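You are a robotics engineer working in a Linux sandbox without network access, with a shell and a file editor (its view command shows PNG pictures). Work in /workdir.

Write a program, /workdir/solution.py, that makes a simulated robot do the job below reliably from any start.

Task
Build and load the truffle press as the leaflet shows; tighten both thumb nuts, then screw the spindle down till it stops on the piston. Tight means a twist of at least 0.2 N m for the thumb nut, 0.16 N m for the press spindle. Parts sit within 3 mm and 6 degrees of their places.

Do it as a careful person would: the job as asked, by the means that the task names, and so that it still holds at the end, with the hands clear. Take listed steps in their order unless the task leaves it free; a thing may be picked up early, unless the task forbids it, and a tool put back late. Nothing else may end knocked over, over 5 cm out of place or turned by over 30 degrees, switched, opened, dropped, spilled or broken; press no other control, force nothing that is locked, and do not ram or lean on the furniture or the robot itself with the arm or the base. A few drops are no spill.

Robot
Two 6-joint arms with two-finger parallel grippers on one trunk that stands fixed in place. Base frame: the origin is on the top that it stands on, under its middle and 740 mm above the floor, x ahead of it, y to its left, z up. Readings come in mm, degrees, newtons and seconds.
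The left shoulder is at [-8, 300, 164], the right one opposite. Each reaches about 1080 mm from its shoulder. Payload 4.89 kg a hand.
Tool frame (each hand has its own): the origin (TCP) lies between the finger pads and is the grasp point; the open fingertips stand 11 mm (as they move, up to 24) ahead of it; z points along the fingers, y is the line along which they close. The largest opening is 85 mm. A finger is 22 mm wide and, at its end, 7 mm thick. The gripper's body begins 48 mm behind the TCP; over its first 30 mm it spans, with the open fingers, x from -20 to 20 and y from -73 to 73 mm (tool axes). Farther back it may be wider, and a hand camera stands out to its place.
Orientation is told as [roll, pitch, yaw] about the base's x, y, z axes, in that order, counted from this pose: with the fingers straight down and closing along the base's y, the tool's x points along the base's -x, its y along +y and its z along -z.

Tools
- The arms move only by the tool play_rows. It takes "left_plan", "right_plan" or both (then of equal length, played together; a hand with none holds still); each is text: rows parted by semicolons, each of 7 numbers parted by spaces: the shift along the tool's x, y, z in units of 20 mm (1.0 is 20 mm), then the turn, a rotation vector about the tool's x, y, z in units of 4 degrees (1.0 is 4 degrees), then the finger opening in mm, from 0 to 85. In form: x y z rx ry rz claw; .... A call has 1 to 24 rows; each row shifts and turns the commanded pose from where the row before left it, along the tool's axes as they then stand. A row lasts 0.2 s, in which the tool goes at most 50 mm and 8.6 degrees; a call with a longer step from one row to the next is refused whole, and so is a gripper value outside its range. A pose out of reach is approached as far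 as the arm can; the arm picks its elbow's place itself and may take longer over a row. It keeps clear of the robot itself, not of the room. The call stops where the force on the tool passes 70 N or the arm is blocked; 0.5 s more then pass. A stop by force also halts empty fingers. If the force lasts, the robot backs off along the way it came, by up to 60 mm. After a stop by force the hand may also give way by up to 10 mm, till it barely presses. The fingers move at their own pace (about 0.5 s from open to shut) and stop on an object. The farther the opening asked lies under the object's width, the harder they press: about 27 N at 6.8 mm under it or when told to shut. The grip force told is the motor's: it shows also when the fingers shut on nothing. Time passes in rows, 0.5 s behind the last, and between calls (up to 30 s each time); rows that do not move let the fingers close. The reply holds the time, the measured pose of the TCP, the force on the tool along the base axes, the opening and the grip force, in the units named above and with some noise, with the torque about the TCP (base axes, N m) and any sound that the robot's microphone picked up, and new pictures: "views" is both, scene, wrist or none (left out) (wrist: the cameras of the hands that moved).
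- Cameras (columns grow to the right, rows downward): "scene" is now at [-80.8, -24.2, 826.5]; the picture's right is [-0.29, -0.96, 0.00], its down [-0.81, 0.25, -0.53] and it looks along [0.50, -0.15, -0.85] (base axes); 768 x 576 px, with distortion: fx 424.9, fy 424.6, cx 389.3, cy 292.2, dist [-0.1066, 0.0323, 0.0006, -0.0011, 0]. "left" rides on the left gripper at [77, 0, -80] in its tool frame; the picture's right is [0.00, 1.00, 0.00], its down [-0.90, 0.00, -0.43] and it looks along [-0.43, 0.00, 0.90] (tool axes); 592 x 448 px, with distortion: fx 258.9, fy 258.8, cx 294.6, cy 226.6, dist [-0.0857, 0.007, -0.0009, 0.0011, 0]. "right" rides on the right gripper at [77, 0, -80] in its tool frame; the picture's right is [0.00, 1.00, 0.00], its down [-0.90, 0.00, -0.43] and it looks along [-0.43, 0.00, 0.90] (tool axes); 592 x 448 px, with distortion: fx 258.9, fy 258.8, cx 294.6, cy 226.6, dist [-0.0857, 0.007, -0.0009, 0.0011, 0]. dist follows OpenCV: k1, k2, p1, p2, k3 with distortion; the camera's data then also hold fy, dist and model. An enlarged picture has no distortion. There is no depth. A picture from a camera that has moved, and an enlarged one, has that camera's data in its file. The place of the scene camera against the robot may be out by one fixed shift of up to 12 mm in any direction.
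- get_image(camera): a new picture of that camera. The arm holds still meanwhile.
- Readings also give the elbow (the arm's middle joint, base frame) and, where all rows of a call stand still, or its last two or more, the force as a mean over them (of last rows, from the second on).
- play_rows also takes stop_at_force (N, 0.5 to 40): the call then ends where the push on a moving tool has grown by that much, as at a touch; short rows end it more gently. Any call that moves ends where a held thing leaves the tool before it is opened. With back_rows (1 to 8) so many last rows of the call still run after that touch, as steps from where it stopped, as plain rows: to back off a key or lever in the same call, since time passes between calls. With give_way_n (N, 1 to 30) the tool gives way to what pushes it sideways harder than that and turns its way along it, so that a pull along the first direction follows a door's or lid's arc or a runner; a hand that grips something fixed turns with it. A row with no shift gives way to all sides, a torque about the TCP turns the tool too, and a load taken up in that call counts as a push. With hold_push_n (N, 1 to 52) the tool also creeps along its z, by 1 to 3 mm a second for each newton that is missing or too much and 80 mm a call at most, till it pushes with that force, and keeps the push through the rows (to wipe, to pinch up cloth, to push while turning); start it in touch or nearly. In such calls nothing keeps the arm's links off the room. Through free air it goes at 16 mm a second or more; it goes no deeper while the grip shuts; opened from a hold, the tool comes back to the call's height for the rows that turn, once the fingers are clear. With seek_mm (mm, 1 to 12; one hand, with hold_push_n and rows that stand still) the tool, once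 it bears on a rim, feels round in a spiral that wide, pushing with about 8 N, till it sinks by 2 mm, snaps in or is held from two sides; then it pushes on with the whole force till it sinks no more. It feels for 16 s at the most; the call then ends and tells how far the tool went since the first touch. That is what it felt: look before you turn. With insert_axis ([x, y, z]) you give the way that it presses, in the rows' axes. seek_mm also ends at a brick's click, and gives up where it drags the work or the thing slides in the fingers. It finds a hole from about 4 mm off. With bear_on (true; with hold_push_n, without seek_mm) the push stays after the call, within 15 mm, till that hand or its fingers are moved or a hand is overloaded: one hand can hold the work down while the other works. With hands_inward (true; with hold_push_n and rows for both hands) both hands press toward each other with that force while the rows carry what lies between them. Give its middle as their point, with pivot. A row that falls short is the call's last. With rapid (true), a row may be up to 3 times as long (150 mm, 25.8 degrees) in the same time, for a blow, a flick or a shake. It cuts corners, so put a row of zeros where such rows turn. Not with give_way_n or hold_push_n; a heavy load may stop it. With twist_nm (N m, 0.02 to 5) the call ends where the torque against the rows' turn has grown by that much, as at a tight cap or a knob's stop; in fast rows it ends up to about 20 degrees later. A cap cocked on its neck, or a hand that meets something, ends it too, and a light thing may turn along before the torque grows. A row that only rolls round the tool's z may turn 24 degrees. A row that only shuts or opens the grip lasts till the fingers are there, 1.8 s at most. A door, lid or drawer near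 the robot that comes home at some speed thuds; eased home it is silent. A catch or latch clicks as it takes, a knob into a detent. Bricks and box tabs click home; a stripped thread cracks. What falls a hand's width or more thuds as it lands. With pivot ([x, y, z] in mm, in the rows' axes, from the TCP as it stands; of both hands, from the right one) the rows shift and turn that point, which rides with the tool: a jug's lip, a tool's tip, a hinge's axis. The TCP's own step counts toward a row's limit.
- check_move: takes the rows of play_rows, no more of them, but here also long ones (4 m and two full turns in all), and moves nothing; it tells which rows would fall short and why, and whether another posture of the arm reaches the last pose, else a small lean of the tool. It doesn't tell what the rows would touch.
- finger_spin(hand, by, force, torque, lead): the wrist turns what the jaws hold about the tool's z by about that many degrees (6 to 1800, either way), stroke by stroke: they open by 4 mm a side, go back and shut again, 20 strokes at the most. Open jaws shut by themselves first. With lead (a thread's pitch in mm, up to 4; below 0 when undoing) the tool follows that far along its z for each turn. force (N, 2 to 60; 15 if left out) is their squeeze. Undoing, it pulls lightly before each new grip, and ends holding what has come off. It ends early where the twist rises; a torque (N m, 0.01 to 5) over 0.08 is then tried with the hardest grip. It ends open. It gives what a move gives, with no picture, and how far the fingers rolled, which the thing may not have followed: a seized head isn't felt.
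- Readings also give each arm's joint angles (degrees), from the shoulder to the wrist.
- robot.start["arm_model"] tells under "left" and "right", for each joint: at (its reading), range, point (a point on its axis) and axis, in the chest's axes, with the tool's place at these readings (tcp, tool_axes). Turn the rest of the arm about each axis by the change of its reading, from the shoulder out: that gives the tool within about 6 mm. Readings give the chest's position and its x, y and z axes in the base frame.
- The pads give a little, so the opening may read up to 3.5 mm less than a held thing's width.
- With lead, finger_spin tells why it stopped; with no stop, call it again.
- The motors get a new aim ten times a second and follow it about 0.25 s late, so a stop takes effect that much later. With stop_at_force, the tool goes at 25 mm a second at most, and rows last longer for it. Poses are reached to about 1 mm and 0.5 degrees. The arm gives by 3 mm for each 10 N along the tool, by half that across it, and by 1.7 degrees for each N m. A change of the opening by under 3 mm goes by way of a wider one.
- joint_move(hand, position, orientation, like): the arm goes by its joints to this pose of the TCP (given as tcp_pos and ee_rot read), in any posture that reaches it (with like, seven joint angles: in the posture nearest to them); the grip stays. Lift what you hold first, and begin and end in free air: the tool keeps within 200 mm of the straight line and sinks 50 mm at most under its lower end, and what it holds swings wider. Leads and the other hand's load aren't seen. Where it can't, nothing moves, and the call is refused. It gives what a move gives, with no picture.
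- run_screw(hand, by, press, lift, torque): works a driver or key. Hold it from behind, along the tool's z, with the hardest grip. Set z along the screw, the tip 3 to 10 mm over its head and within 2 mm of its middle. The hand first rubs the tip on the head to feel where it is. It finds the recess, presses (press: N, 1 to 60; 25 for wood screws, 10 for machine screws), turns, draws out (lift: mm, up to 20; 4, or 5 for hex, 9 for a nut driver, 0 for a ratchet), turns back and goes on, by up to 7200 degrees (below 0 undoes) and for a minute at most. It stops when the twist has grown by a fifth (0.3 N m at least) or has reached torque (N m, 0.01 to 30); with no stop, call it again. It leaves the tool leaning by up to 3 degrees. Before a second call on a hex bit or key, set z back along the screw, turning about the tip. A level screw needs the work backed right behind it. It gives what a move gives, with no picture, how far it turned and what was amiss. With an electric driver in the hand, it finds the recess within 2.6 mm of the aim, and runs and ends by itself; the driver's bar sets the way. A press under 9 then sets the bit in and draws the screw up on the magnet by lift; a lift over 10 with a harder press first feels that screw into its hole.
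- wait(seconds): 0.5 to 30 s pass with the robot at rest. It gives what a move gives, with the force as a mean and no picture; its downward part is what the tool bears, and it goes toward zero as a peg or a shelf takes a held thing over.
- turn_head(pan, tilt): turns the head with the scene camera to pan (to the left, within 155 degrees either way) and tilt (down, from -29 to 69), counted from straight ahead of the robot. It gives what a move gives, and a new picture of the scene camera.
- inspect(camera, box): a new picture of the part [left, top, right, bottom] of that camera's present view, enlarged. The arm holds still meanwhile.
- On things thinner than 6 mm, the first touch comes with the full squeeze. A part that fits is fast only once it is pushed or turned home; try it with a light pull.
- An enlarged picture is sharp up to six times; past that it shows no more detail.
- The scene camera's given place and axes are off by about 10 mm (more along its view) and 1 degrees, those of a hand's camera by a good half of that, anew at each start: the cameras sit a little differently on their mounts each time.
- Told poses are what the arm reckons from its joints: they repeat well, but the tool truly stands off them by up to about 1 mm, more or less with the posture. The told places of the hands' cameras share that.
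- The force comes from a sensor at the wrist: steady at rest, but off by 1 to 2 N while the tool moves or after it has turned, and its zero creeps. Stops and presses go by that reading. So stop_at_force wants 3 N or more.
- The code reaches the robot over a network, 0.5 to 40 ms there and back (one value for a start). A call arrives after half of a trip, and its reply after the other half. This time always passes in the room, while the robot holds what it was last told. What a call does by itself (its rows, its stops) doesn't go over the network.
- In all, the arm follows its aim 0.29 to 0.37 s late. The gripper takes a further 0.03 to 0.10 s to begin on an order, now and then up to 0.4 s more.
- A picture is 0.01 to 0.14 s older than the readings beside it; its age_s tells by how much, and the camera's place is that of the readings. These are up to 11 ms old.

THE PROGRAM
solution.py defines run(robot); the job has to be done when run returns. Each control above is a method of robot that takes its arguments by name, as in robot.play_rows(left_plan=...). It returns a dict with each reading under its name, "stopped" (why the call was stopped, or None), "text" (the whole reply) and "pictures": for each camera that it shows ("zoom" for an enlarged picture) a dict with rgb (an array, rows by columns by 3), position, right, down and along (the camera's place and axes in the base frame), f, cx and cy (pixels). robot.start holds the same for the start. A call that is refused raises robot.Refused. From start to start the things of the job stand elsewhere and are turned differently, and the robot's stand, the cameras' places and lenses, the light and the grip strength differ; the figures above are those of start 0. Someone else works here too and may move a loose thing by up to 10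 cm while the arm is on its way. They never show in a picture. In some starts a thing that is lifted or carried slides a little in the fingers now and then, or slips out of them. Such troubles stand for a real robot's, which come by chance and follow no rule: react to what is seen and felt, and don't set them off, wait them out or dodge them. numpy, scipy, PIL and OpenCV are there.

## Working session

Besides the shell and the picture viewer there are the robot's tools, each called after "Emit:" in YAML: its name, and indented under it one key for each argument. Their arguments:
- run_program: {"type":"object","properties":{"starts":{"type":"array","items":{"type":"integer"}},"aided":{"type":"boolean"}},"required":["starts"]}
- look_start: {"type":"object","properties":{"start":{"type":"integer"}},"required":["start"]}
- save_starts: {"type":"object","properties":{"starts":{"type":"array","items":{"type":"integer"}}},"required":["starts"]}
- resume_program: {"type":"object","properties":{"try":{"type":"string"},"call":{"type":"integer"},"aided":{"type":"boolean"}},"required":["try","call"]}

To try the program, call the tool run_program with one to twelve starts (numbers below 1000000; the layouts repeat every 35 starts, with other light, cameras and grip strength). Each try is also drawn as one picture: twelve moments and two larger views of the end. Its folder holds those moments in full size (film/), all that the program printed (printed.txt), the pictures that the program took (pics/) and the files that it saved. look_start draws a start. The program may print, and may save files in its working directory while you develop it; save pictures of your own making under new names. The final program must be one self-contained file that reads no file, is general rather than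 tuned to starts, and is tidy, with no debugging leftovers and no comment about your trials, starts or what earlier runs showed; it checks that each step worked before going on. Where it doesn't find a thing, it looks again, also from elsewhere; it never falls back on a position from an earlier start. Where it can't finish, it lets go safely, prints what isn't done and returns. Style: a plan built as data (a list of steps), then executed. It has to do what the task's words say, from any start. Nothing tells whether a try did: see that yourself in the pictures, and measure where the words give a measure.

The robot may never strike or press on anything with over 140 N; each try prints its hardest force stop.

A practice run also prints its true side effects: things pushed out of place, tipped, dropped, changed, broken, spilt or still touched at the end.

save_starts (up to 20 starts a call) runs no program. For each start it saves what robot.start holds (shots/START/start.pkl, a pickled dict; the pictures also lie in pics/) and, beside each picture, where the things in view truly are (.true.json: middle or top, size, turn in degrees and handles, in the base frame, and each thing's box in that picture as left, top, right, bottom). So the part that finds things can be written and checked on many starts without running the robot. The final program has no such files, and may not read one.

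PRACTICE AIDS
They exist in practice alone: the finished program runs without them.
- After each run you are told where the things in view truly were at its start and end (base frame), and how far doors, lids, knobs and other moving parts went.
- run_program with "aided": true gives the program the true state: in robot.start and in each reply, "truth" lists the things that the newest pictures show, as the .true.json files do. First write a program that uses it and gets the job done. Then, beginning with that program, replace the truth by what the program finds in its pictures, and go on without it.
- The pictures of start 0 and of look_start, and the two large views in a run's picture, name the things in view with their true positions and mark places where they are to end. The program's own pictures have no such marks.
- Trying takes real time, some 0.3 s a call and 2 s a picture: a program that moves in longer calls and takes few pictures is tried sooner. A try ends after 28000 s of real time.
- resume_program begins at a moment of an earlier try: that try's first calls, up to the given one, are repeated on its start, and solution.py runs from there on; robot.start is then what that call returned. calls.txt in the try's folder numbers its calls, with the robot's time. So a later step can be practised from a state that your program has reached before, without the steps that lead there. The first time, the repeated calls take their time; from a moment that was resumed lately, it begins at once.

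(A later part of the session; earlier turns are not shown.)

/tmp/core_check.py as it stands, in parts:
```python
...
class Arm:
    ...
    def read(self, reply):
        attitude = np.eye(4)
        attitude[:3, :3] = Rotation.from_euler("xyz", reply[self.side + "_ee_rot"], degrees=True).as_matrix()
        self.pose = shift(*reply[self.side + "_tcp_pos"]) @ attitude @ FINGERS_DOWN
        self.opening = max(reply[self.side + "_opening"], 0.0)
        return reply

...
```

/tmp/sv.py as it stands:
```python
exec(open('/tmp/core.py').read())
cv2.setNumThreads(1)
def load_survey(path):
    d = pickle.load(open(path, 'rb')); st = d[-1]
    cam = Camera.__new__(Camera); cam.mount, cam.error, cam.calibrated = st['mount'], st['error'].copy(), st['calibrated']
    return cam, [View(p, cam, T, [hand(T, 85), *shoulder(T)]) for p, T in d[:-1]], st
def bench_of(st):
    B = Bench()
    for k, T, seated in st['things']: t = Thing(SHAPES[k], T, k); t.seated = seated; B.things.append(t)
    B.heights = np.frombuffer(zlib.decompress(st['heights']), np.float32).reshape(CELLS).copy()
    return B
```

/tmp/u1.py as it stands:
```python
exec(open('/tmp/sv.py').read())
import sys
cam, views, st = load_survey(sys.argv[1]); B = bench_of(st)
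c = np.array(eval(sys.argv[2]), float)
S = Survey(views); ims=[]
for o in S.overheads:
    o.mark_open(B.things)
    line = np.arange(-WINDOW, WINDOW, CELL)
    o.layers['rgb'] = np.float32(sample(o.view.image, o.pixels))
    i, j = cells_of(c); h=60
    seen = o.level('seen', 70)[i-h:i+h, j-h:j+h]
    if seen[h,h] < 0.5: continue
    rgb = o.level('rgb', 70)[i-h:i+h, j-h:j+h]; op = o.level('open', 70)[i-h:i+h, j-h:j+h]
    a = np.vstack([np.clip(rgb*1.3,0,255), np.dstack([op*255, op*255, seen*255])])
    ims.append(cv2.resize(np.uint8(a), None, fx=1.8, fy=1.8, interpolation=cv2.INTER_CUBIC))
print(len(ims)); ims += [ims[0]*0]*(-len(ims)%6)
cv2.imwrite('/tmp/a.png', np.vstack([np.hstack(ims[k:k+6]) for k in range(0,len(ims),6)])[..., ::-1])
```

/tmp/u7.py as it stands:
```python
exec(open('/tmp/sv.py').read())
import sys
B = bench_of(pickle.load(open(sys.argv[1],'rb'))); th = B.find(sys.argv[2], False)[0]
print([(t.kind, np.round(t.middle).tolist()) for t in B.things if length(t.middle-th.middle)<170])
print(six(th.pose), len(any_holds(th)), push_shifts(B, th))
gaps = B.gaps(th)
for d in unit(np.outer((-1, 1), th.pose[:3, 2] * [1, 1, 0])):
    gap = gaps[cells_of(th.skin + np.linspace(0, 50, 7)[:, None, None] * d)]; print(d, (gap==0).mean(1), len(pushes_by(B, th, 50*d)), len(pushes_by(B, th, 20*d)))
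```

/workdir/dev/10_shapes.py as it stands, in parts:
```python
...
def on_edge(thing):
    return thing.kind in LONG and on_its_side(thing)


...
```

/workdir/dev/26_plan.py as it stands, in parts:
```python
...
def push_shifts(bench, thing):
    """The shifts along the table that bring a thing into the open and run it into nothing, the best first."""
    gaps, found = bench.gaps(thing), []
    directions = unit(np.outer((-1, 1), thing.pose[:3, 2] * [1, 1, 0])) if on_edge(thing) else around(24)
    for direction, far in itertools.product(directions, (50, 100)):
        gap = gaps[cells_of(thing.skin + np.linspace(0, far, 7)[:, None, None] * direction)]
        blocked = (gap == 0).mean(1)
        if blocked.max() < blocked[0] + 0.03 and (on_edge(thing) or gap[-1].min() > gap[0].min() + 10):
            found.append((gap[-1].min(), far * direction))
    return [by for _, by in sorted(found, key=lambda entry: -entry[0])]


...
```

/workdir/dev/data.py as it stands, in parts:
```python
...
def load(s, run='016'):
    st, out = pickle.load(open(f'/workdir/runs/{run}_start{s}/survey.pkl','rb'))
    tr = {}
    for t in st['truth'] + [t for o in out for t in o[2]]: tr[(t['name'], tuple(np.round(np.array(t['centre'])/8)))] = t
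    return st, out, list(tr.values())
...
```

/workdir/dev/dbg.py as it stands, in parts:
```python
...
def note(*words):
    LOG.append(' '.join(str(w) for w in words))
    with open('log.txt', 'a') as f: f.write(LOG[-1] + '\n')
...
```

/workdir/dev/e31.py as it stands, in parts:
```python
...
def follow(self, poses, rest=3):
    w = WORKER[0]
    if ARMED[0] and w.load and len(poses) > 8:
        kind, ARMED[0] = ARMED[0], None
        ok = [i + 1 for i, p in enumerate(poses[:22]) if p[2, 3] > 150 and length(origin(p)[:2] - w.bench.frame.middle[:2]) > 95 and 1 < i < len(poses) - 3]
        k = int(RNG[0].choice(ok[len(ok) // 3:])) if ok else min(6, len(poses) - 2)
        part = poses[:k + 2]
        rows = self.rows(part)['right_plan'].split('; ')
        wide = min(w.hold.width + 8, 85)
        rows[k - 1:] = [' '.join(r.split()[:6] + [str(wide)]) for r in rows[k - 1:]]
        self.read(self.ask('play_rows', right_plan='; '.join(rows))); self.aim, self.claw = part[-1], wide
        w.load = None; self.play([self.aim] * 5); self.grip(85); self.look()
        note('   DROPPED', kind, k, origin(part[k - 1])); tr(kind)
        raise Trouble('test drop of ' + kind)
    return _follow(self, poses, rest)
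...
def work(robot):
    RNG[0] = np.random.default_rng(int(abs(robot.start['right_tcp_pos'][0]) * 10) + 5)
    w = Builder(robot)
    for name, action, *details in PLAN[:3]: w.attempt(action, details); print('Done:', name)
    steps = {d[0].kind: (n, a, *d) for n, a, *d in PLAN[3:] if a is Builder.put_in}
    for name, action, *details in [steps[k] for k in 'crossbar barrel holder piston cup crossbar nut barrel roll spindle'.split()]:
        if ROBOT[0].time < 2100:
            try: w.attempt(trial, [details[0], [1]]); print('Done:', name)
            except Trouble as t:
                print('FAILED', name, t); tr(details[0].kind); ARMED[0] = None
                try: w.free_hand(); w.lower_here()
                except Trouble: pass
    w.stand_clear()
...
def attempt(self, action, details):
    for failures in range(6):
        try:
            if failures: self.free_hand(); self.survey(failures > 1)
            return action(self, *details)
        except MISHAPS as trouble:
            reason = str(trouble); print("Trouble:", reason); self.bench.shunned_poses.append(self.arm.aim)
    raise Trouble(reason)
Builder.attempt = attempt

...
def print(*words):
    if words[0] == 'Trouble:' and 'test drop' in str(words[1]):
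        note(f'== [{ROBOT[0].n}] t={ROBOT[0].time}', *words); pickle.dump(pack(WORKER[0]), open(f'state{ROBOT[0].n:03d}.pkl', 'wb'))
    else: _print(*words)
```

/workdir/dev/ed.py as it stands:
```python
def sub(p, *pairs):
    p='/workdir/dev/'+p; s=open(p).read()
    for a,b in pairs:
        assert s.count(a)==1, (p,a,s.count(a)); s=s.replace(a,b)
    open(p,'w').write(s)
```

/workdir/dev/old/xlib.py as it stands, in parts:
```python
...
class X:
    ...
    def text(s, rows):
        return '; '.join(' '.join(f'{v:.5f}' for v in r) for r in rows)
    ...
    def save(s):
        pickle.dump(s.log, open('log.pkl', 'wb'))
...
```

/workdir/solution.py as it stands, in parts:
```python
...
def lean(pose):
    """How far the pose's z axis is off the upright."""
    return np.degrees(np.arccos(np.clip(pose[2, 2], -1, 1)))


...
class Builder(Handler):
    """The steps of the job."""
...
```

```bash
cd /workdir; python3 - <<'E'
exec(open('/workdir/dev/ed.py').read())
sub('26_plan.py', ("itertools.product(directions, (50, 100))", "itertools.product(directions, (35, 50) if on_edge(thing) else (50, 100))"))
E
python3 /tmp/u7.py runs/041_start68/state211.pkl crossbar | sed -n 2p; grep -B1 "left the tool" runs/03[0-7]_*/log.txt runs/02[5-6]_*/log.txt | grep -v "^--" | sed 's/runs.//; s/.log.txt//; s/F\[.*o\([0-9]\)/o\1/; s/(right hand).*//; s/the commanded.*//' | cut -c1-150 | head -70; head -c 600 runs/042_start162/calls.txt
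```

```text
[ 267.26 -111.13   15.8    89.57   -0.   -151.2 ] 210 [array([-16.86,  30.67,   0.  ])]
030_start13-  [78] 149.4 play_r2  [495.3 56.6 31.3] [0.0 -0.1 39.8] o55.6 g40.6 
030_start13:  [80] 152.3 play_r23  [494.7 5.4 238.8] [0.1 -0.3 39.8] o0.0 g33.0 heard: thud | stopped in row 10 
030_start13-  [279] 476.9 play_r2  [209.2 -159.9 25.3] [0.2 -0.2 98.9] o29.6 g40.7 
030_start13:  [281] 479.8 play_r21  [255.7 -184.4 231.6] [0.3 -0.3 79.2] o0.0 g32.8 heard: thud | stopped in row 12 
030_start17-  [271] 613.4 play_r2  [312.3 -278.9 26.9] [-0.1 0.2 0.1] o28.0 g34.6 
030_start17:  [273] 617.7 play_r24  [353.4 -349.2 233.5] [0.0 0.1 -62.9] o0.0 g27.6 heard: thud | stopped in row 17 
031_start0-  [566] 1109.0 play_r7  [199.8 -131.9 104.3] [-0.4 60.1 89.5] o49.1 g26.7 
031_start0:  [567] 1112.1 play_r14 {'stop_at_force': 8} [199.9 -132.4 53.1] [0.6 60.1 90.3] o0.0 g21.9 stopped in row 13 
031_start0-  [609] 1189.2 play_r2  [187.1 -173.3 23.9] [0.0 -29.7 -40.3] o49.1 g26.9 
031_start0:  [611] 1193.9 play_r24  [168.4 -33.9 104.2] [-3.1 -2.9 3.5] o0.0 g18.9 stopped in row 13 
031_start0-  [702] 1372.8 play_r24  [165.6 -109.6 104.0] [-18.2 43.7 43.7] o36.7 g2.3 
031_start0:  [703] 1373.7 play_r8  [167.1 -112.1 103.7] [-17.1 46.3 46.5] o0.0 g20.0 stopped in row 3 
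031_start0-  [841] 1637.7 play_r2  [145.7 -138.5 25.0] [-0.1 -29.8 -79.8] o49.5 g26.3 
031_start0:  [843] 1641.5 play_r24  [163.5 -103.6 104.3] [-8.1 -18.8 -61.2] o0.0 g21.6 stopped in row 9 
031_start13-  [133] 251.0 play_r2  [263.1 -100.1 21.0] [-0.2 -0.1 -42.9] o61.9 g40.4 
031_start13:  [135] 255.1 play_r24  [225.5 -115.4 151.6] [-27.3 52.3 -9.3] o0.0 g30.4 stopped in row 17 
031_start13-  [567] 1126.7 play_r2  [168.4 -165.5 25.9] [-0.1 -29.9 -70.0] o48.7 g40.6 
031_start13:  [569] 1130.5 play_r24  [167.9 -165.5 123.8] [-5.4 -30.5 -61.3] o0.0 g31.0 stopped in row 7 
031_start13-  [661] 1325.2 play_r24  [153.7 -88.1 103.4] [-23.5 23.3 35.9] o48.7 g40.9 
031_start13:  [662] 1327.8 play_r12  [170.6 -122.2 103.9] [0.4 59.9 90.1] o0.0 g33.0 stopped in row 11 
031_start13-  [907] 1798.8 play_r24  [363.6 -144.5 219.2] [-2.6 -0.4 -54.1] o22.1 g40.5 
031_start13:  [908] 1801.7 play_r24  [267.3 -156.6 219.8] [-29.5 13.0 10.4] o0.0 g33.5 heard: thud | stopped in row 13 
031_start19-  [301] 579.4 play_r2  [409.0 -249.5 62.6] [0.1 0.0 90.1] o49.6 g22.0 
031_start19:  [303] 582.0 play_r24  [393.9 -254.1 144.7] [4.4 -2.9 79.8] o0.0 g18.5 stopped in row 8 
031_start19-  [344] 648.1 play_r2  [405.9 -245.7 78.3] [0.1 -0.1 0.1] o49.6 g22.4 
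031_start19:  [346] 650.1 play_r18  [406.9 -246.0 245.4] [-0.1 -0.5 0.1] o0.0 g16.4 stopped in row 7 
032_start13-  [223] 413.2 play_r2  [183.6 -254.2 28.5] [0.1 20.1 69.8] o29.6 g40.1 
032_start13:  [225] 415.4 play_r12  [202.2 -200.7 103.8] [-0.3 20.2 64.0] o0.0 g29.8 stopped in row 8 
034_start88-  [101] 203.8 play_r2  [174.0 -170.1 33.4] [0.0 0.0 -1.3] o32.5 g22.6 
034_start88:  [103] 206.3 play_r24  [173.6 -169.7 211.6] [0.3 -0.3 -1.3] o0.0 g19.2 stopped in row 7 
034_start88-  [166] 301.0 play_r2  [525.2 66.1 77.3] [0.0 0.1 -0.1] o49.6 g22.3 
034_start88:  [168] 303.8 play_r24  [525.6 60.9 284.5] [0.0 0.1 1.6] o0.0 g18.1 stopped in row 9 
034_start88-  [272] 477.5 play_r2  [371.2 -210.7 69.7] [-0.9 -0.2 -0.1] o38.4 g23.0 
034_start88:  [274] 480.1 play_r24  [371.9 -210.4 247.1] [-0.9 -0.4 -0.1] o0.0 g18.6 stopped in row 7 
034_start88-  [400] 706.0 play_r2  [283.8 -194.9 26.8] [-0.2 -0.2 40.0] o27.2 g23.1 
034_start88:  [402] 709.1 play_r22  [300.7 -195.6 233.9] [-0.1 -0.1 45.2] o0.0 g17.2 heard: thud | stopped in row 10 
034_start88-  [497] 1108.4 play_r2  [360.4 -247.7 23.4] [0.3 60.1 -29.9] o27.7 g22.4 
034_start88:  [499] 1116.2 play_r24  [297.4 -249.6 128.1] [-27.2 -29.5 -33.8] o0.0 g17.9 heard: thud | stopped in row 20 
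034_start89-  [132] 245.3 play_r2  [390.7 -380.1 33.2] [0.0 -0.1 -40.1] o32.9 g41.7 
034_start89:  [134] 247.6 play_r21  [391.1 -379.8 206.7] [0.2 -0.5 -40.1] o0.0 g30.4 stopped in row 7 
034_start89-  [177] 307.6 play_r2  [392.3 -378.1 33.2] [-0.1 -0.1 139.9] o32.9 g41.7 
034_start89:  [179] 310.1 play_r24  [391.9 -378.6 240.4] [-0.1 0.3 139.3] o0.0 g33.6 stopped in row 9 
036_start25-  [294] 546.7 play_r2  [521.1 -473.6 24.4] [0.0 0.2 -49.5] o29.7 g30.4 
036_start25:  [296] 548.8 play_r20  [520.4 -473.5 212.7] [0.1 -0.1 -49.4] o0.0 g25.4 stopped in row 8 
036_start26-  [202] 361.8 play_r2  [298.9 -144.6 25.8] [-0.2 0.0 29.6] o27.6 g34.3 
036_start26:  [204] 364.2 play_r24  [298.7 -144.7 186.8] [-0.2 -0.5 29.6] o0.0 g24.6 stopped in row 7 
036_start28-  [262] 500.6 play_r2  [318.9 -388.2 26.5] [-0.2 -0.1 0.4] o28.0 g27.5 
036_start28:  [264] 503.2 play_r21  [319.1 -388.4 232.4] [-0.5 -0.4 0.3] o0.0 g22.6 stopped in row 9 
036_start29-  [160] 318.5 play_r2  [516.5 -502.4 69.5] [-0.1 -1.2 29.9] o37.5 g30.9 
036_start29:  [162] 321.3 play_r20  [501.5 -497.1 276.5] [-0.2 -1.1 36.7] o0.0 g24.3 heard: thud | stopped in row 10 
037_start33-  [112] 206.8 play_r2  [343.7 -414.7 78.7] [-0.2 0.0 -0.5] o49.7 g35.2 
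037_start33:  [114] 210.6 play_r24  [390.1 -346.6 285.0] [-0.1 0.4 43.4] o0.0 g28.8 heard: thud | stopped in row 15 
037_start34-  [212] 393.3 play_r2  [338.1 -61.6 37.6] [-0.1 -0.2 40.2] o22.0 g31.2 
037_start34:  [214] 399.1 play_r24  [434.9 -164.8 244.5] [0.2 0.0 -68.7] o0.0 g25.1 heard: thud | stopped in row 23 
037_start34-  [296] 536.7 play_r2  [279.9 -164.7 25.1] [-0.2 -0.3 145.3] o29.9 g30.8 
037_start34:  [298] 538.8 play_r18  [280.5 -165.1 211.3] [-0.8 0.1 145.3] o0.0 g23.3 stopped in row 8 
025_start1-  [36] 112.6 play_r18  [206.0 -376.3 209.9] [1.8 39.4 15.0] o6.7 g30.8 stops so far: 1, the hardest at 70 N | stopped in row 4 
025_start1:  [38] 115.2 play_r8  [209.7 -376.6 226.4] [-0.8 40.0 13.6] o0.0 g24.3 stops so far: 1, the hardest at 70 N | stopped in row 8 
025_start1-  [521] 1245.3 play_r2  [300.1 -229.4 62.0] [-0.1 0.0 90.0] o49.2 g29.7 stops so far: 1, the hardest at 70 N
025_start1:  [523] 1248.0 play_r24  [300.1 -229.1 136.9] [0.0 0.1 76.8] o0.0 g25.5 stops so far: 1, the hardest at 70 N | stopped in row 8 
026_start11-  [138] 361.7 play_r24  [395.5 -318.9 257.6] [-3.0 1.2 -54.0] o54.7 g26.8 
026_start11:  [139] 366.8 play_r24  [380.4 -388.9 119.4] [-0.2 -6.0 180.0] o0.0 g20.3 heard: thud | stopped in row 24 
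026_start13-  [669] 1121.4 play_r2  [265.4 -142.0 34.5] [0.4 -0.2 -130.0] o46.0 g40.5 
026_start13:  [671] 1123.8 play_r10  [264.7 -140.9 108.3] [0.1 0.2 -130.0] o0.0 g29.7 stopped in row 8 
1 1.3 s play_rows
2 4.4 s play_rows
3 4.4 s get_image
4 5.4 s check_move
5 9.0 s play_rows
6 9.0 s get_image
7 9.1 s check_move
8 12.4 s play_rows
9 12.4 s get_image
10 12.5 s check_move
11 15.9 s play_rows
12 15.9 s get_image
13 16.1 s check_move
14 20.8 s play_rows
15 20.8 s get_image
16 20.9 s check_move
17 23.9 s play_rows
18 23.9 s get_image
19 24.0 s check_move
20 27.5 s play_rows
21 27.5 s get_image
22 27.8 s check_move
23 33.2 s play_rows
24 34.1 s play_rows
25 34.1 s get_image
26 34.2 s check_move
27 38.7 s play_rows
28 38.7 s get_image
29 38.8 s check_move
30 41.6 s play_rows
31 41.6
```

```bash
cd /workdir; ls runs/042_start165/pics | grep png | tail -32 | tr '\n' ' '; tail -135 runs/042_start165/calls.txt | awk '{printf "%s:%s ", $1, substr($4,1,4)}'; python3 - <<'E'
import glob
from PIL import Image, ImageDraw
fs = sorted(glob.glob('/workdir/runs/042_start165/pics/*zoom*.png'))[-8:]
m = Image.new('RGB', (1400, 530))
for k, f in enumerate(fs):
    im = Image.open(f).resize((350, 265)); ImageDraw.Draw(im).text((4, 4), f.split('/')[-1], fill='yellow'); m.paste(im, (350 * (k % 4), 265 * (k // 4)))
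m.save('/tmp/a.png')
E
```

```text
391_right.png 394_right.png 397_right.png 400_right.png 403_right.png 406_right.png 410_right.png 413_right.png 416_right.png 420_right.png 423_right.png 428_zoom.png 436_zoom.png 437_zoom.png 451_zoom.png 456_right.png 459_right.png 462_right.png 465_right.png 468_right.png 471_right.png 476_right.png 479_right.png 482_right.png 485_right.png 488_right.png 492_zoom.png 504_zoom.png 511_zoom.png 512_zoom.png 519_zoom.png 524_zoom.png 359:play 360:get_ 361:chec 362:play 363:play 364:get_ 365:chec 366:play 367:get_ 368:chec 369:play 370:get_ 371:chec 372:play 373:get_ 374:chec 375:play 376:get_ 377:chec 378:play 379:play 380:chec 381:insp 382:chec 383:play 384:play 385:play 386:chec 387:play 388:play 389:insp 390:insp 391:play 392:play 393:play 394:play 395:play 396:play 397:play 398:play 399:play 400:play 401:play 402:play 403:insp 404:chec 405:play 406:chec 407:play 408:get_ 409:chec 410:play 411:get_ 412:chec 413:play 414:get_ 415:chec 416:play 417:get_ 418:chec 419:play 420:get_ 421:chec 422:play 423:get_ 424:chec 425:play 426:play 427:get_ 428:chec 429:play 430:get_ 431:chec 432:play 433:get_ 434:chec 435:play 436:get_ 437:chec 438:play 439:get_ 440:chec 441:play 442:chec 443:insp 444:chec 445:play 446:play 447:chec 448:play 449:play 450:play 451:chec 452:play 453:play 454:chec 455:insp 456:chec 457:play 458:play 459:play 460:chec 461:play 462:insp 463:insp 464:play 465:play 466:play 467:play 468:play 469:insp 470:chec 471:play 472:play 473:chec 474:insp 475:chec 476:play 477:play 478:play 479:fing 480:fing 481:play 482:play 483:play 484:play 485:chec 486:play 487:chec 488:play 489:play 490:play 491:chec 492:play 493:play 
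```

View /tmp/a.png

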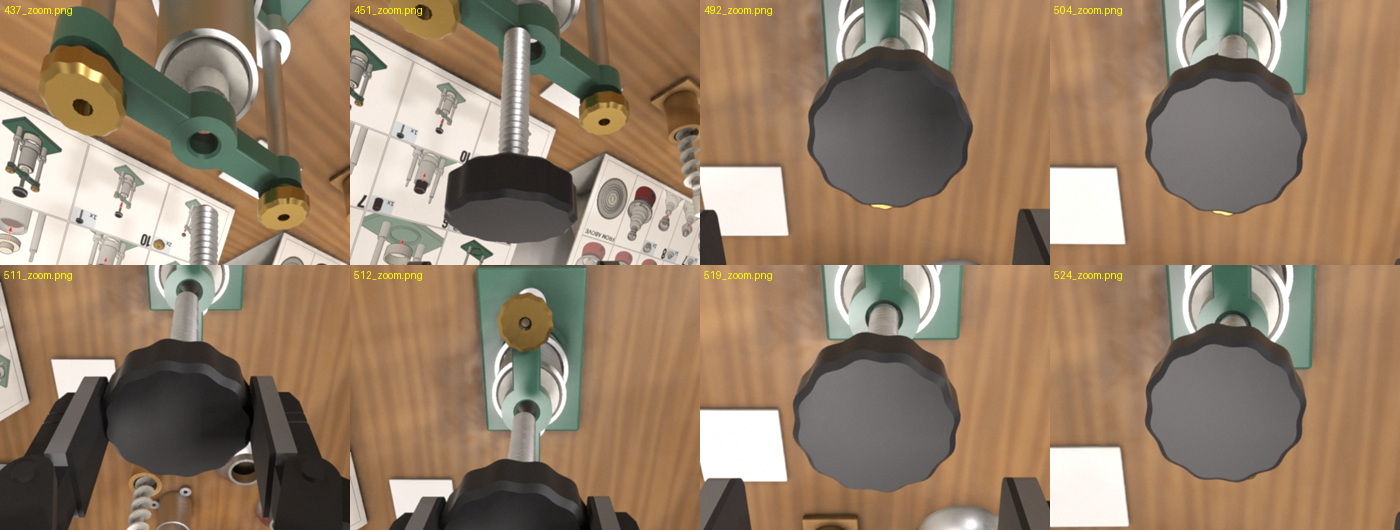

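```bash
cd /workdir; python3 - <<'E'
s = open('dev/e31.py').read()
s = s.replace("'crossbar barrel holder piston cup crossbar nut barrel roll spindle'", "'roll barrel roll barrel roll barrel'").replace("ROBOT[0].time < 2100", "ROBOT[0].time < 950")
s = s.replace("""            reason = str(trouble); print("Trouble:", reason); self.bench.shunned_poses.append(self.arm.aim)
""", """            reason = str(trouble); print("Trouble:", reason); self.bench.shunned_poses.append(self.arm.aim)
            if 'not to be seen' in reason and failures > 1: break
""")
s = s.replace("ok[len(ok) // 3:]", "ok[:max(len(ok) * 2 // 3, 1)]")
s += '''
_set_down = Builder.set_down
def set_down(self):
    k, was = self.load.kind, lean(self.load.pose); note('   SETDOWN', k, round(was)); _set_down(self)
Builder.set_down = set_down
'''
open('dev/e32.py', 'w').write(s)
E
cat dev/x.sh; dev/x.sh dev/e32.py; python3 -c "import ast;ast.parse(open('solution.py').read())"; mkdir -p dev/old/c11a; cp dev/[0-9]*.py dev/old/c11a
```

```text
#!/bin/bash
# development build: program + logging hooks + given files; STATE=path embeds a saved state for resume_program
cd /workdir; cat dev/[0-9]*.py dev/dbg.py dev/hooks.py "$@" > solution.py
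[ -n "$STATE" ] && echo "STATE = '$(base64 -w0 $STATE)'" >> solution.py
python3 -m py_compile solution.py
```

Emit:
run_program:
  starts: [60,45,37,68,42]
  aided: true

```text
start 60: the program ran to its end; ended at 1081 s after 582 calls; force stops 0; side effects: pp paste was dropped, not set down; pp barrel was dropped, not set down; picture: runs/043_start60/film.png
truly, at the start (base frame, mm): press frame middle [390.0, -455.0, 95.0], turned -90.0 degrees; catch cup middle [171.0, -539.0, 13.0], turned -157.0 degrees; die holder middle [218.0, -427.0, 9.0], turned 172.0 degrees; brass die middle [297.0, -592.0, 8.0], turned -86.0 degrees; press barrel middle [424.0, -304.0, 40.0], turned -41.0 degrees; chilled paste roll middle [276.0, -308.0, 29.0], turned -60.0 degrees; press piston middle [215.0, -633.0, 12.0], turned 166.0 degrees; press crossbar middle [520.0, -474.0, 7.0], turned 151.0 degrees; thumb nut middle [200.0, -348.0, 8.0], turned 71.0 degrees; thumb nut middle [353.0, -662.0, 8.0], turned -148.0 degrees; press spindle middle [460.0, -723.0, 16.0], turned -118.0 degrees; fountain auger middle [450.0, -165.0, 88.0], turned -90.0 degrees; fountain tower middle [428.0, -65.0, 70.0], turned -90.0 degrees; auger holder middle [450.0, -165.0, 30.0], turned -90.0 degrees; fountain base middle [353.0, 70.0, 41.0], turned -90.0 degrees; leaflet middle [689.0, 70.0, 133.0], turned -90.0 degrees
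truly, at the end (base frame, mm): press frame middle [390.0, -455.0, 95.0], turned -90.0 degrees; catch cup middle [171.0, -539.0, 13.0], turned -157.0 degrees; die holder middle [218.0, -427.0, 9.0], turned 172.0 degrees; brass die middle [297.0, -592.0, 8.0], turned -86.0 degrees; press barrel middle [542.0, -251.0, 28.0], turned -81.0 degrees; chilled paste roll middle [190.0, -141.0, 29.0], turned -45.0 degrees; press piston middle [215.0, -633.0, 12.0], turned 166.0 degrees; press crossbar middle [520.0, -474.0, 7.0], turned 151.0 degrees; thumb nut middle [200.0, -348.0, 8.0], turned 71.0 degrees; thumb nut middle [353.0, -662.0, 8.0], turned -148.0 degrees; press spindle middle [460.0, -723.0, 16.0], turned -118.0 degrees; small fountain tier middle [265.0, -50.0, 13.0], turned -90.0 degrees; medium fountain tier middle [325.0, -155.0, 15.0], turned -90.0 degrees; fountain auger middle [450.0, -165.0, 88.0], turned -90.0 degrees; fountain tower middle [428.0, -65.0, 70.0], turned -90.0 degrees
[446] Trouble: the barrel is not to be seen
[498] Trouble: the barrel is not to be seen
[498] FAILED barrel on the die the barrel is not to be seen
cpu 408 steps 7

start 45: the program ran to its end; ended at 973 s after 519 calls; force stops 0; side effects: pp barrel was dropped, not set down; pp paste was dropped, not set down; picture: runs/043_start45/film.png
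truly, at the start (base frame, mm): press frame middle [496.0, -496.0, 95.0], turned -176.0 degrees; catch cup middle [331.0, -476.0, 13.0], turned -23.0 degrees; die holder middle [316.0, -265.0, 9.0], turned 179.0 degrees; brass die middle [422.0, -355.0, 8.0], turned -55.0 degrees; press barrel middle [322.0, -353.0, 40.0], turned -98.0 degrees; chilled paste roll middle [527.0, -291.0, 33.0], turned -92.0 degrees; press piston middle [178.0, -651.0, 12.0], turned 55.0 degrees; press crossbar middle [347.0, -657.0, 7.0], turned -31.0 degrees; thumb nut middle [216.0, -423.0, 8.0], turned -79.0 degrees; thumb nut middle [231.0, -474.0, 8.0], turned -106.0 degrees; press spindle middle [503.0, -638.0, 23.0], turned -124.0 degrees; fountain auger middle [450.0, -165.0, 88.0], turned -90.0 degrees; fountain tower middle [428.0, -65.0, 70.0], turned -90.0 degrees; auger holder middle [450.0, -165.0, 30.0], turned -90.0 degrees; fountain base middle [353.0, 70.0, 41.0], turned -90.0 degrees; leaflet middle [689.0, 70.0, 133.0], turned -90.0 degrees
truly, at the end (base frame, mm): press frame middle [496.0, -496.0, 95.0], turned -176.0 degrees; catch cup middle [331.0, -476.0, 13.0], turned -23.0 degrees; die holder middle [316.0, -265.0, 9.0], turned 179.0 degrees; brass die middle [422.0, -355.0, 8.0], turned -55.0 degrees; press barrel middle [349.0, -570.0, 40.0], turned -60.0 degrees; chilled paste roll middle [170.0, -140.0, 29.0], turned -58.0 degrees; press piston middle [178.0, -651.0, 12.0], turned 55.0 degrees; press crossbar middle [347.0, -657.0, 7.0], turned -31.0 degrees; thumb nut middle [216.0, -423.0, 8.0], turned -79.0 degrees; thumb nut middle [231.0, -474.0, 8.0], turned -106.0 degrees; press spindle middle [503.0, -638.0, 22.0], turned -125.0 degrees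; small fountain tier middle [265.0, -50.0, 13.0], turned -90.0 degrees; medium fountain tier middle [325.0, -155.0, 15.0], turned -90.0 degrees; fountain auger middle [450.0, -165.0, 88.0], turned -90.0 degrees; fountain tower middle [428.0, -65.0, 70.0], turned -90.0 degrees
[213] Trouble: something is in the way of the fingers at the barrel
[275] Trouble: something is in the way of the fingers at the barrel
cpu 347 steps 6

start 37: the program ran to its end; ended at 962 s after 550 calls; force stops 0; side effects: none; picture: runs/043_start37/film.png
truly, at the start (base frame, mm): press frame middle [399.0, -246.0, 95.0], turned 77.0 degrees; catch cup middle [226.0, -293.0, 13.0], turned -63.0 degrees; die holder middle [394.0, -106.0, 9.0], turned 1.0 degrees; brass die middle [277.0, -59.0, 8.0], turned -133.0 degrees; press barrel middle [528.0, -173.0, 40.0], turned -88.0 degrees; chilled paste roll middle [553.0, -30.0, 32.0], turned 50.0 degrees; press piston middle [549.0, -326.0, 12.0], turned -72.0 degrees; press crossbar middle [322.0, -416.0, 7.0], turned 109.0 degrees; thumb nut middle [408.0, -493.0, 8.0], turned 45.0 degrees; thumb nut middle [205.0, -468.0, 8.0], turned 77.0 degrees; press spindle middle [548.0, -488.0, 16.0], turned -86.0 degrees; gift box lid middle [430.0, -735.0, 30.0], turned -90.0 degrees; fountain auger middle [450.0, 35.0, 88.0], turned -90.0 degrees; small white board middle [522.0, -72.0, 2.0], turned -98.0 degrees; auger holder middle [450.0, 35.0, 30.0], turned -90.0 degrees; fountain tower middle [428.0, 135.0, 70.0], turned -90.0 degrees
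truly, at the end (base frame, mm): press frame middle [399.0, -246.0, 95.0], turned 77.0 degrees; catch cup middle [226.0, -293.0, 13.0], turned -63.0 degrees; die holder middle [394.0, -106.0, 9.0], turned 1.0 degrees; brass die middle [277.0, -59.0, 8.0], turned -133.0 degrees; press barrel middle [530.0, -200.0, 40.0], turned -91.0 degrees; chilled paste roll middle [251.0, -180.0, 29.0], turned -164.0 degrees; press piston middle [549.0, -326.0, 12.0], turned -72.0 degrees; press crossbar middle [322.0, -416.0, 7.0], turned 109.0 degrees; thumb nut middle [408.0, -493.0, 8.0], turned 45.0 degrees; thumb nut middle [205.0, -468.0, 8.0], turned 77.0 degrees; press spindle middle [548.0, -488.0, 16.0], turned -86.0 degrees; fountain base middle [353.0, 270.0, 41.0], turned -90.0 degrees; leaflet middle [694.0, -255.0, 133.0], turned -90.0 degrees; fountain tower middle [428.0, 135.0, 70.0], turned -90.0 degrees; fountain auger middle [450.0, 35.0, 88.0], turned -90.0 degrees; leaflet middle [689.0, 270.0, 133.0], turned -90.0 degrees
cpu 334 steps 9

start 68: the program ran to its end; ended at 1151 s after 643 calls; force stops 0; side effects: pp barrel was dropped, not set down; pp paste was dropped, not set down; picture: runs/043_start68/film.png
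truly, at the start (base frame, mm): press frame middle [417.0, -213.0, 95.0], turned 103.0 degrees; catch cup middle [352.0, -63.0, 13.0], turned 39.0 degrees; die holder middle [133.0, -96.0, 9.0], turned -160.0 degrees; brass die middle [279.0, -167.0, 8.0], turned -136.0 degrees; press barrel middle [344.0, -415.0, 40.0], turned 74.0 degrees; chilled paste roll middle [551.0, -23.0, 32.0], turned -63.0 degrees; press piston middle [534.0, -226.0, 12.0], turned -82.0 degrees; press crossbar middle [471.0, -508.0, 7.0], turned -178.0 degrees; thumb nut middle [440.0, -345.0, 8.0], turned 119.0 degrees; thumb nut middle [187.0, -496.0, 8.0], turned 177.0 degrees; press spindle middle [541.0, -334.0, 16.0], turned 5.0 degrees; fountain auger middle [450.0, 35.0, 88.0], turned -90.0 degrees; auger holder middle [450.0, 35.0, 30.0], turned -90.0 degrees; small white board middle [527.0, -69.0, 2.0], turned -89.0 degrees; spindle holder middle [460.0, -425.0, 20.0], turned -90.0 degrees; fountain tower middle [428.0, 135.0, 70.0], turned -90.0 degrees
truly, at the end (base frame, mm): press frame middle [417.0, -213.0, 95.0], turned 103.0 degrees; catch cup middle [317.0, -89.0, 13.0], turned -25.0 degrees; die holder middle [133.0, -96.0, 9.0], turned -160.0 degrees; brass die middle [279.0, -167.0, 8.0], turned -136.0 degrees; press barrel middle [361.0, -440.0, 40.0], turned 147.0 degrees; chilled paste roll middle [233.0, -20.0, 29.0], turned -116.0 degrees; press piston middle [534.0, -226.0, 12.0], turned -82.0 degrees; press crossbar middle [471.0, -510.0, 7.0], turned -176.0 degrees; thumb nut middle [440.0, -345.0, 8.0], turned 119.0 degrees; thumb nut middle [187.0, -496.0, 8.0], turned 177.0 degrees; press spindle middle [541.0, -334.0, 16.0], turned 5.0 degrees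; fountain base middle [353.0, 270.0, 41.0], turned -90.0 degrees; fountain tower middle [428.0, 135.0, 70.0], turned -90.0 degrees; spindle holder middle [467.0, -424.0, 20.0], turned -82.0 degrees; leaflet middle [689.0, 270.0, 133.0], turned -90.0 degrees; small fountain tier middle [265.0, 150.0, 13.0], turned -90.0 degrees
[199] Trouble: what the hand held has slipped out
[343] Trouble: the fingers missed the roll
[572] Trouble: what the hand held has slipped out
cpu 351 steps 7

start 42: the program ran to its end; ended at 987 s after 516 calls; force stops 0; side effects: none; picture: runs/043_start42/film.png
truly, at the start (base frame, mm): press frame middle [380.0, -243.0, 95.0], turned 85.0 degrees; catch cup middle [260.0, -381.0, 13.0], turned 128.0 degrees; die holder middle [391.0, -61.0, 9.0], turned 17.0 degrees; brass die middle [236.0, -93.0, 8.0], turned -11.0 degrees; press barrel middle [639.0, 30.0, 40.0], turned 101.0 degrees; chilled paste roll middle [246.0, -293.0, 29.0], turned -55.0 degrees; press piston middle [100.0, -226.0, 12.0], turned 28.0 degrees; press crossbar middle [524.0, -148.0, 7.0], turned 73.0 degrees; thumb nut middle [476.0, -246.0, 8.0], turned 9.0 degrees; thumb nut middle [504.0, -300.0, 8.0], turned -131.0 degrees; press spindle middle [395.0, -401.0, 16.0], turned -139.0 degrees; fountain auger middle [450.0, 85.0, 88.0], turned -90.0 degrees; auger holder middle [450.0, 85.0, 30.0], turned -90.0 degrees; medium fountain tier middle [325.0, 95.0, 15.0], turned -90.0 degrees; small white board middle [523.0, -20.0, 2.0], turned -90.0 degrees; fountain tower middle [428.0, 185.0, 70.0], turned -90.0 degrees
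truly, at the end (base frame, mm): press frame middle [380.0, -243.0, 95.0], turned 85.0 degrees; catch cup middle [260.0, -381.0, 13.0], turned 128.0 degrees; die holder middle [391.0, -61.0, 9.0], turned 17.0 degrees; brass die middle [236.0, -93.0, 8.0], turned -11.0 degrees; press barrel middle [500.0, -17.0, 29.0], turned -86.0 degrees; chilled paste roll middle [261.0, -191.0, 29.0], turned 74.0 degrees; press piston middle [100.0, -226.0, 12.0], turned 28.0 degrees; press crossbar middle [524.0, -148.0, 7.0], turned 73.0 degrees; thumb nut middle [476.0, -246.0, 8.0], turned 9.0 degrees; thumb nut middle [504.0, -300.0, 8.0], turned -131.0 degrees; press spindle middle [395.0, -401.0, 16.0], turned -139.0 degrees; fountain base middle [353.0, 320.0, 41.0], turned -90.0 degrees; fountain auger middle [450.0, 85.0, 88.0], turned -90.0 degrees; fountain tower middle [428.0, 185.0, 70.0], turned -90.0 degrees; auger holder middle [450.0, 85.0, 30.0], turned -90.0 degrees; small fountain tier middle [265.0, 200.0, 13.0], turned -90.0 degrees
[226] Trouble: the fingers missed the roll
[463] Trouble: the barrel is not to be seen
[513] Trouble: the barrel is not to be seen
[513] FAILED barrel on the die the barrel is not to be seen
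cpu 333 steps 6
```

```bash
cd /workdir; for s in 60 45 37 68 42; do echo == $s; grep -E "DROPPED|TRUTH|Trouble|FAILED|LYING (barrel|roll)|PUSH|RECOVERED|SETDOWN" runs/043_start$s/log.txt | grep -v "test drop" | sed 's/  */ /g; s/press //; s/chilled paste //; s/\.0//g' | cut -c1-90 | grep -vE "LYING roll \[ ?5[0-9][0-9]\. +-?[0-9]+\. +3[01]\.\] [5-9] " | tr '\n' '|' | sed 's/| DROPPED/\nDROPPED/g'; echo; done
```

```text
== 60
 DROPPED roll 4 [ 276.96 -307.22 207.43]| TRUTH roll [328, -317, 19] -100 90| LYING roll [ 328. -317. 19.] 89 err [ 07 0.27 -03] true tilt 90 yaw -100| SETDOWN roll 90| LYING roll [ 172. -143. 19.] 90 err [-0.27 0.45 0.34] true tilt 90 yaw -60| SETDOWN roll 90| SETDOWN roll 1| RECOVERED roll| TRUTH roll [180, -130, 29] -102 0
DROPPED barrel 4 [ 424.82 -303.68 216.35]| TRUTH barrel [502, -368, 25] 6 90| LYING barrel [ 502. -368. 26.] 89 err [-0.37 -0.49 11] true tilt 90 yaw 6| SETDOWN barrel 90| SETDOWN barrel 0| RECOVERED barrel| TRUTH barrel [389, -280, 40] -44 0
DROPPED roll 10 [ 268.74 -178.73 276.16]| TRUTH roll [250, -161, 29] -82 0| SETDOWN roll 1| RECOVERED roll| TRUTH roll [199, -151, 29] -62 0
DROPPED barrel 7 [ 389.73 -279.87 285.35]| TRUTH barrel [542, -251, 28] -81 89|== [446] t=803.9 Trouble: the barrel is not to be seen|== [498] t=904.2 Trouble: the barrel is not to be seen|== [498] t=904.2 FAILED barrel on the die the barrel is not to be seen| TRUTH barrel [542, -251, 28] -81 89
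DROPPED roll 5 [ 199.38 -150.34 241.79]| TRUTH roll [198, -150, 29] -55 0| SETDOWN roll 0| RECOVERED roll| TRUTH roll [190, -141, 29] -45 0|
== 45
 DROPPED roll 5 [ 525.67 -290.62 242.4 ]| TRUTH roll [503, -416, 19] -117 90| LYING roll [ 503. -417. 20.] 90 err [-0.2 -0.89 0.63] true tilt 90 yaw -117| SETDOWN roll 90| SETDOWN roll 1| RECOVERED roll| TRUTH roll [190, -139, 29] 139 0
DROPPED barrel 6 [ 322.43 -352.36 285.35]| TRUTH barrel [568, -397, 25] 0 90| LYING barrel [ 568. -397. 27.] 90 err [-0.35 0.42 1.56] true tilt 90 yaw 0|== [213] t=404.5 Trouble: something is in the way of the fingers at the barrel| LYING barrel [ 568. -396. 26.] 89 err [-0.15 0.56 0.53] true tilt 90 yaw 0|== [275] t=524.5 Trouble: something is in the way of the fingers at the barrel| LYING barrel [ 568. -396. 25.] 89 err [0.13 0.58 0.26] true tilt 90 yaw 0| SETDOWN barrel 90| SETDOWN barrel 0| RECOVERED barrel| TRUTH barrel [349, -570, 40] -60 0
DROPPED roll 12 [ 322.65 -188.25 296.16]| TRUTH roll [51, -253, 19] 110 90| LYING roll [ 50. -252. 19.] 91 err [-1.19 0.62 0.23] true tilt 90 yaw 110| SETDOWN roll 90| SETDOWN roll 1| RECOVERED roll| TRUTH roll [170, -140, 29] -58 180|
== 37
 DROPPED roll 8 [544.22 -50.88 276.16]| TRUTH roll [538, 38, 19] 15 90| LYING roll [537. 39. 19.] 89 err [-0.64 1.2 -0.17] true tilt 90 yaw 15| SETDOWN roll 91| SETDOWN roll 0| RECOVERED roll| TRUTH roll [250, -170, 29] -54 180
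DROPPED barrel 3 [ 527.84 -172.42 181.85]| TRUTH barrel [528, -173, 40] -85 0| SETDOWN barrel 0| RECOVERED barrel| TRUTH barrel [530, -201, 40] -115 0
DROPPED roll 4 [ 249.43 -169.6 207.17]| TRUTH roll [219, -219, 19] -31 90| LYING roll [ 220. -219. 19.] 90 err [ 0.52 0.49 -0.48] true tilt 90 yaw -31| SETDOWN roll 90| SETDOWN roll 1| RECOVERED roll| TRUTH roll [261, -190, 29] -100 0
DROPPED barrel 6 [ 530.14 -200. 285.35]| TRUTH barrel [528, -200, 40] -120 0| SETDOWN barrel 0| RECOVERED barrel| TRUTH barrel [530, -201, 40] -90 0
DROPPED roll 3 [ 260.77 -188.97 172.71]| TRUTH roll [309, -171, 19] -69 90| LYING roll [ 309. -170. 18.] 91 err [-0.18 0.98 -0.61] true tilt 90 yaw -69| SETDOWN roll 92| SETDOWN roll 1| RECOVERED roll| TRUTH roll [251, -180, 29] -164 0
DROPPED barrel 3 [ 529.5 -200.13 181.85]| TRUTH barrel [531, -200, 40] -91 0| PUSH? barrel [ 531. -199. 40.] 0| PUSHED False| SETDOWN barrel 0| RECOVERED barrel| TRUTH barrel [530, -200, 40] -91 0|
== 68
 DROPPED roll 3 [551.16 -13.32 173.42]| TRUTH roll [556, 18, 19] -7 90| LYING roll [557. 18. 19.] 91 err [0.59 0.15 0.33] true tilt 90 yaw -7| SETDOWN roll 90| LYING roll [220. -10. 20.] 90 err [ 04 -0.2 0.62] true tilt 90 yaw 100| SETDOWN roll 89| SETDOWN roll 1|== [199] t=395.8 Trouble: what the hand held has slipped out| SETDOWN roll 1| RECOVERED roll| TRUTH roll [259, -60, 29] -38 180
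DROPPED barrel 9 [ 361.44 -392.36 285.35]| TRUTH barrel [357, -399, 40] 92 0| SETDOWN barrel 0| RECOVERED barrel| TRUTH barrel [361, -390, 40] 132 0|== [343] t=638.2 Trouble: the fingers missed the roll
DROPPED roll 5 [191.75 -14.45 241.63]| TRUTH roll [306, -45, 19] 2 90| LYING roll [307. -45. 19.] 89 err [ 0.79 -02 -0.29] true tilt 90 yaw 2| SETDOWN roll 90| SETDOWN roll 0| RECOVERED roll| TRUTH roll [233, -20, 29] -116 0
DROPPED barrel 5 [ 360.61 -389.24 250.85]| TRUTH barrel [418, -460, 25] -139 90| LYING barrel [ 417. -459. 24.] 88 err [-0.69 0.5 -0.54] true tilt 90 yaw -139| SETDOWN barrel 91|== [572] t=1034.4 Trouble: what the hand held has slipped out| SETDOWN barrel 9| RECOVERED barrel| TRUTH barrel [361, -440, 40] 147 0|
== 42
 DROPPED roll 5 [ 246.64 -2927 241.63]| TRUTH roll [246, -293, 29] -42 0| SETDOWN roll 1| RECOVERED roll| TRUTH roll [261, -190, 29] 18 0
DROPPED barrel 4 [639.53 30.83 216.35]| TRUTH barrel [634, 29, 40] 106 0| SETDOWN barrel 0| RECOVERED barrel| TRUTH barrel [460, -111, 40] 6 0|== [226] t=451.6 Trouble: the fingers missed the roll
DROPPED roll 4 [ 1963 -169.96 207.13]| TRUTH roll [236, -144, 19] -57 90| LYING roll [ 237. -143. 20.] 90 err [1.44 0.67 0.61] true tilt 90 yaw -57| SETDOWN roll 92| SETDOWN roll 1| RECOVERED roll| TRUTH roll [261, -191, 29] 74 0
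DROPPED barrel 6 [ 460.76 -109.77 285.35]| TRUTH barrel [500, -17, 29] -86 90|== [463] t=863.9 Trouble: the barrel is not to be seen|== [513] t=961.3 Trouble: the barrel is not to be seen|== [513] t=961.3 FAILED barrel on the die the barrel is not to be seen| TRUTH barrel [500, -17, 29] -86 90|
```

```bash
cd /workdir; cat /tmp/t77.py; ls runs/043_start60/survey* runs/043_start42/survey* | tr '\n' ' '; python3 /tmp/u1.py runs/043_start60/survey446.pkl "[542,-251,0]"; python3 /tmp/t77.py runs/043_start60/survey446.pkl barrel 90 "[542,-251,28]" | tail -12 | cut -c1-200
```

```text
exec(open('/tmp/sv.py').read())
import sys
cam, views, st = load_survey(sys.argv[1]); B = bench_of(st); B.things = B.press
S = Survey(views); kind = sys.argv[2]
for tilt in map(int, sys.argv[3].split(',')):
    for score, th in S.likely(kind, tilt, 6):
        f = fit(best_views(views, th, 4), th, freedom(th, 0), B.press, th.pose @ th.shape.belly, reaches=(3, 1.6, 1))
        print(tilt, np.round(th.middle), f'{score:.2f} x {f.support:.2f} = {score*f.support:.3f}', overlap(th, B.things+ROBOT_FEET))
if len(sys.argv)>4:
    p = np.array([float(x) for x in sys.argv[4].split(',')]); ims=[]
    for v in views:
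        u = v.project(p)
        if v.inside(u): ims.append(cv2.resize(cv2.getRectSubPix(v.rgb,(60,60),tuple(map(float,u))),(300,300),interpolation=cv2.INTER_CUBIC))
    ims += [ims[0]*0]*(-len(ims)%4); cv2.imwrite('/tmp/a.png', np.vstack([np.hstack(ims[i:i+4]) for i in range(0,len(ims),4)])[...,::-1])
runs/043_start42/survey037.pkl runs/043_start42/survey053.pkl runs/043_start42/survey103.pkl runs/043_start42/survey119.pkl runs/043_start42/survey185.pkl runs/043_start42/survey201.pkl runs/043_start42/survey263.pkl runs/043_start42/survey329.pkl runs/043_start42/survey380.pkl runs/043_start42/survey447.pkl runs/043_start42/survey463.pkl runs/043_start42/survey513.pkl runs/043_start60/survey034.pkl runs/043_start60/survey083.pkl runs/043_start60/survey132.pkl runs/043_start60/survey183.pkl runs/043_start60/survey249.pkl runs/043_start60/survey300.pkl runs/043_start60/survey364.pkl runs/043_start60/survey430.pkl runs/043_start60/survey446.pkl runs/043_start60/survey498.pkl runs/043_start60/survey548.pkl runs/043_start60/survey564.pkl 9
90 [ 544. -252.   25.] 0.55 x 0.63 = 0.344 False
90 [616. -96.  25.] 0.42 x 0.30 = 0.126 False
90 [640. -90.  25.] 0.41 x 0.22 = 0.090 False
90 [ 624. -520.   25.] 0.41 x 0.35 = 0.142 False
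90 [654. -14.  25.] 0.40 x 0.25 = 0.100 False
90 [630. -18.  25.] 0.40 x 0.30 = 0.118 FalseTraceback (most recent call last):
  File "/tmp/t77.py", line 10, in <module>
    p = np.array([float(x) for x in sys.argv[4].split(',')]); ims=[]
                  ~~~~~^^^
ValueError: could not convert string to float: '[542'
```

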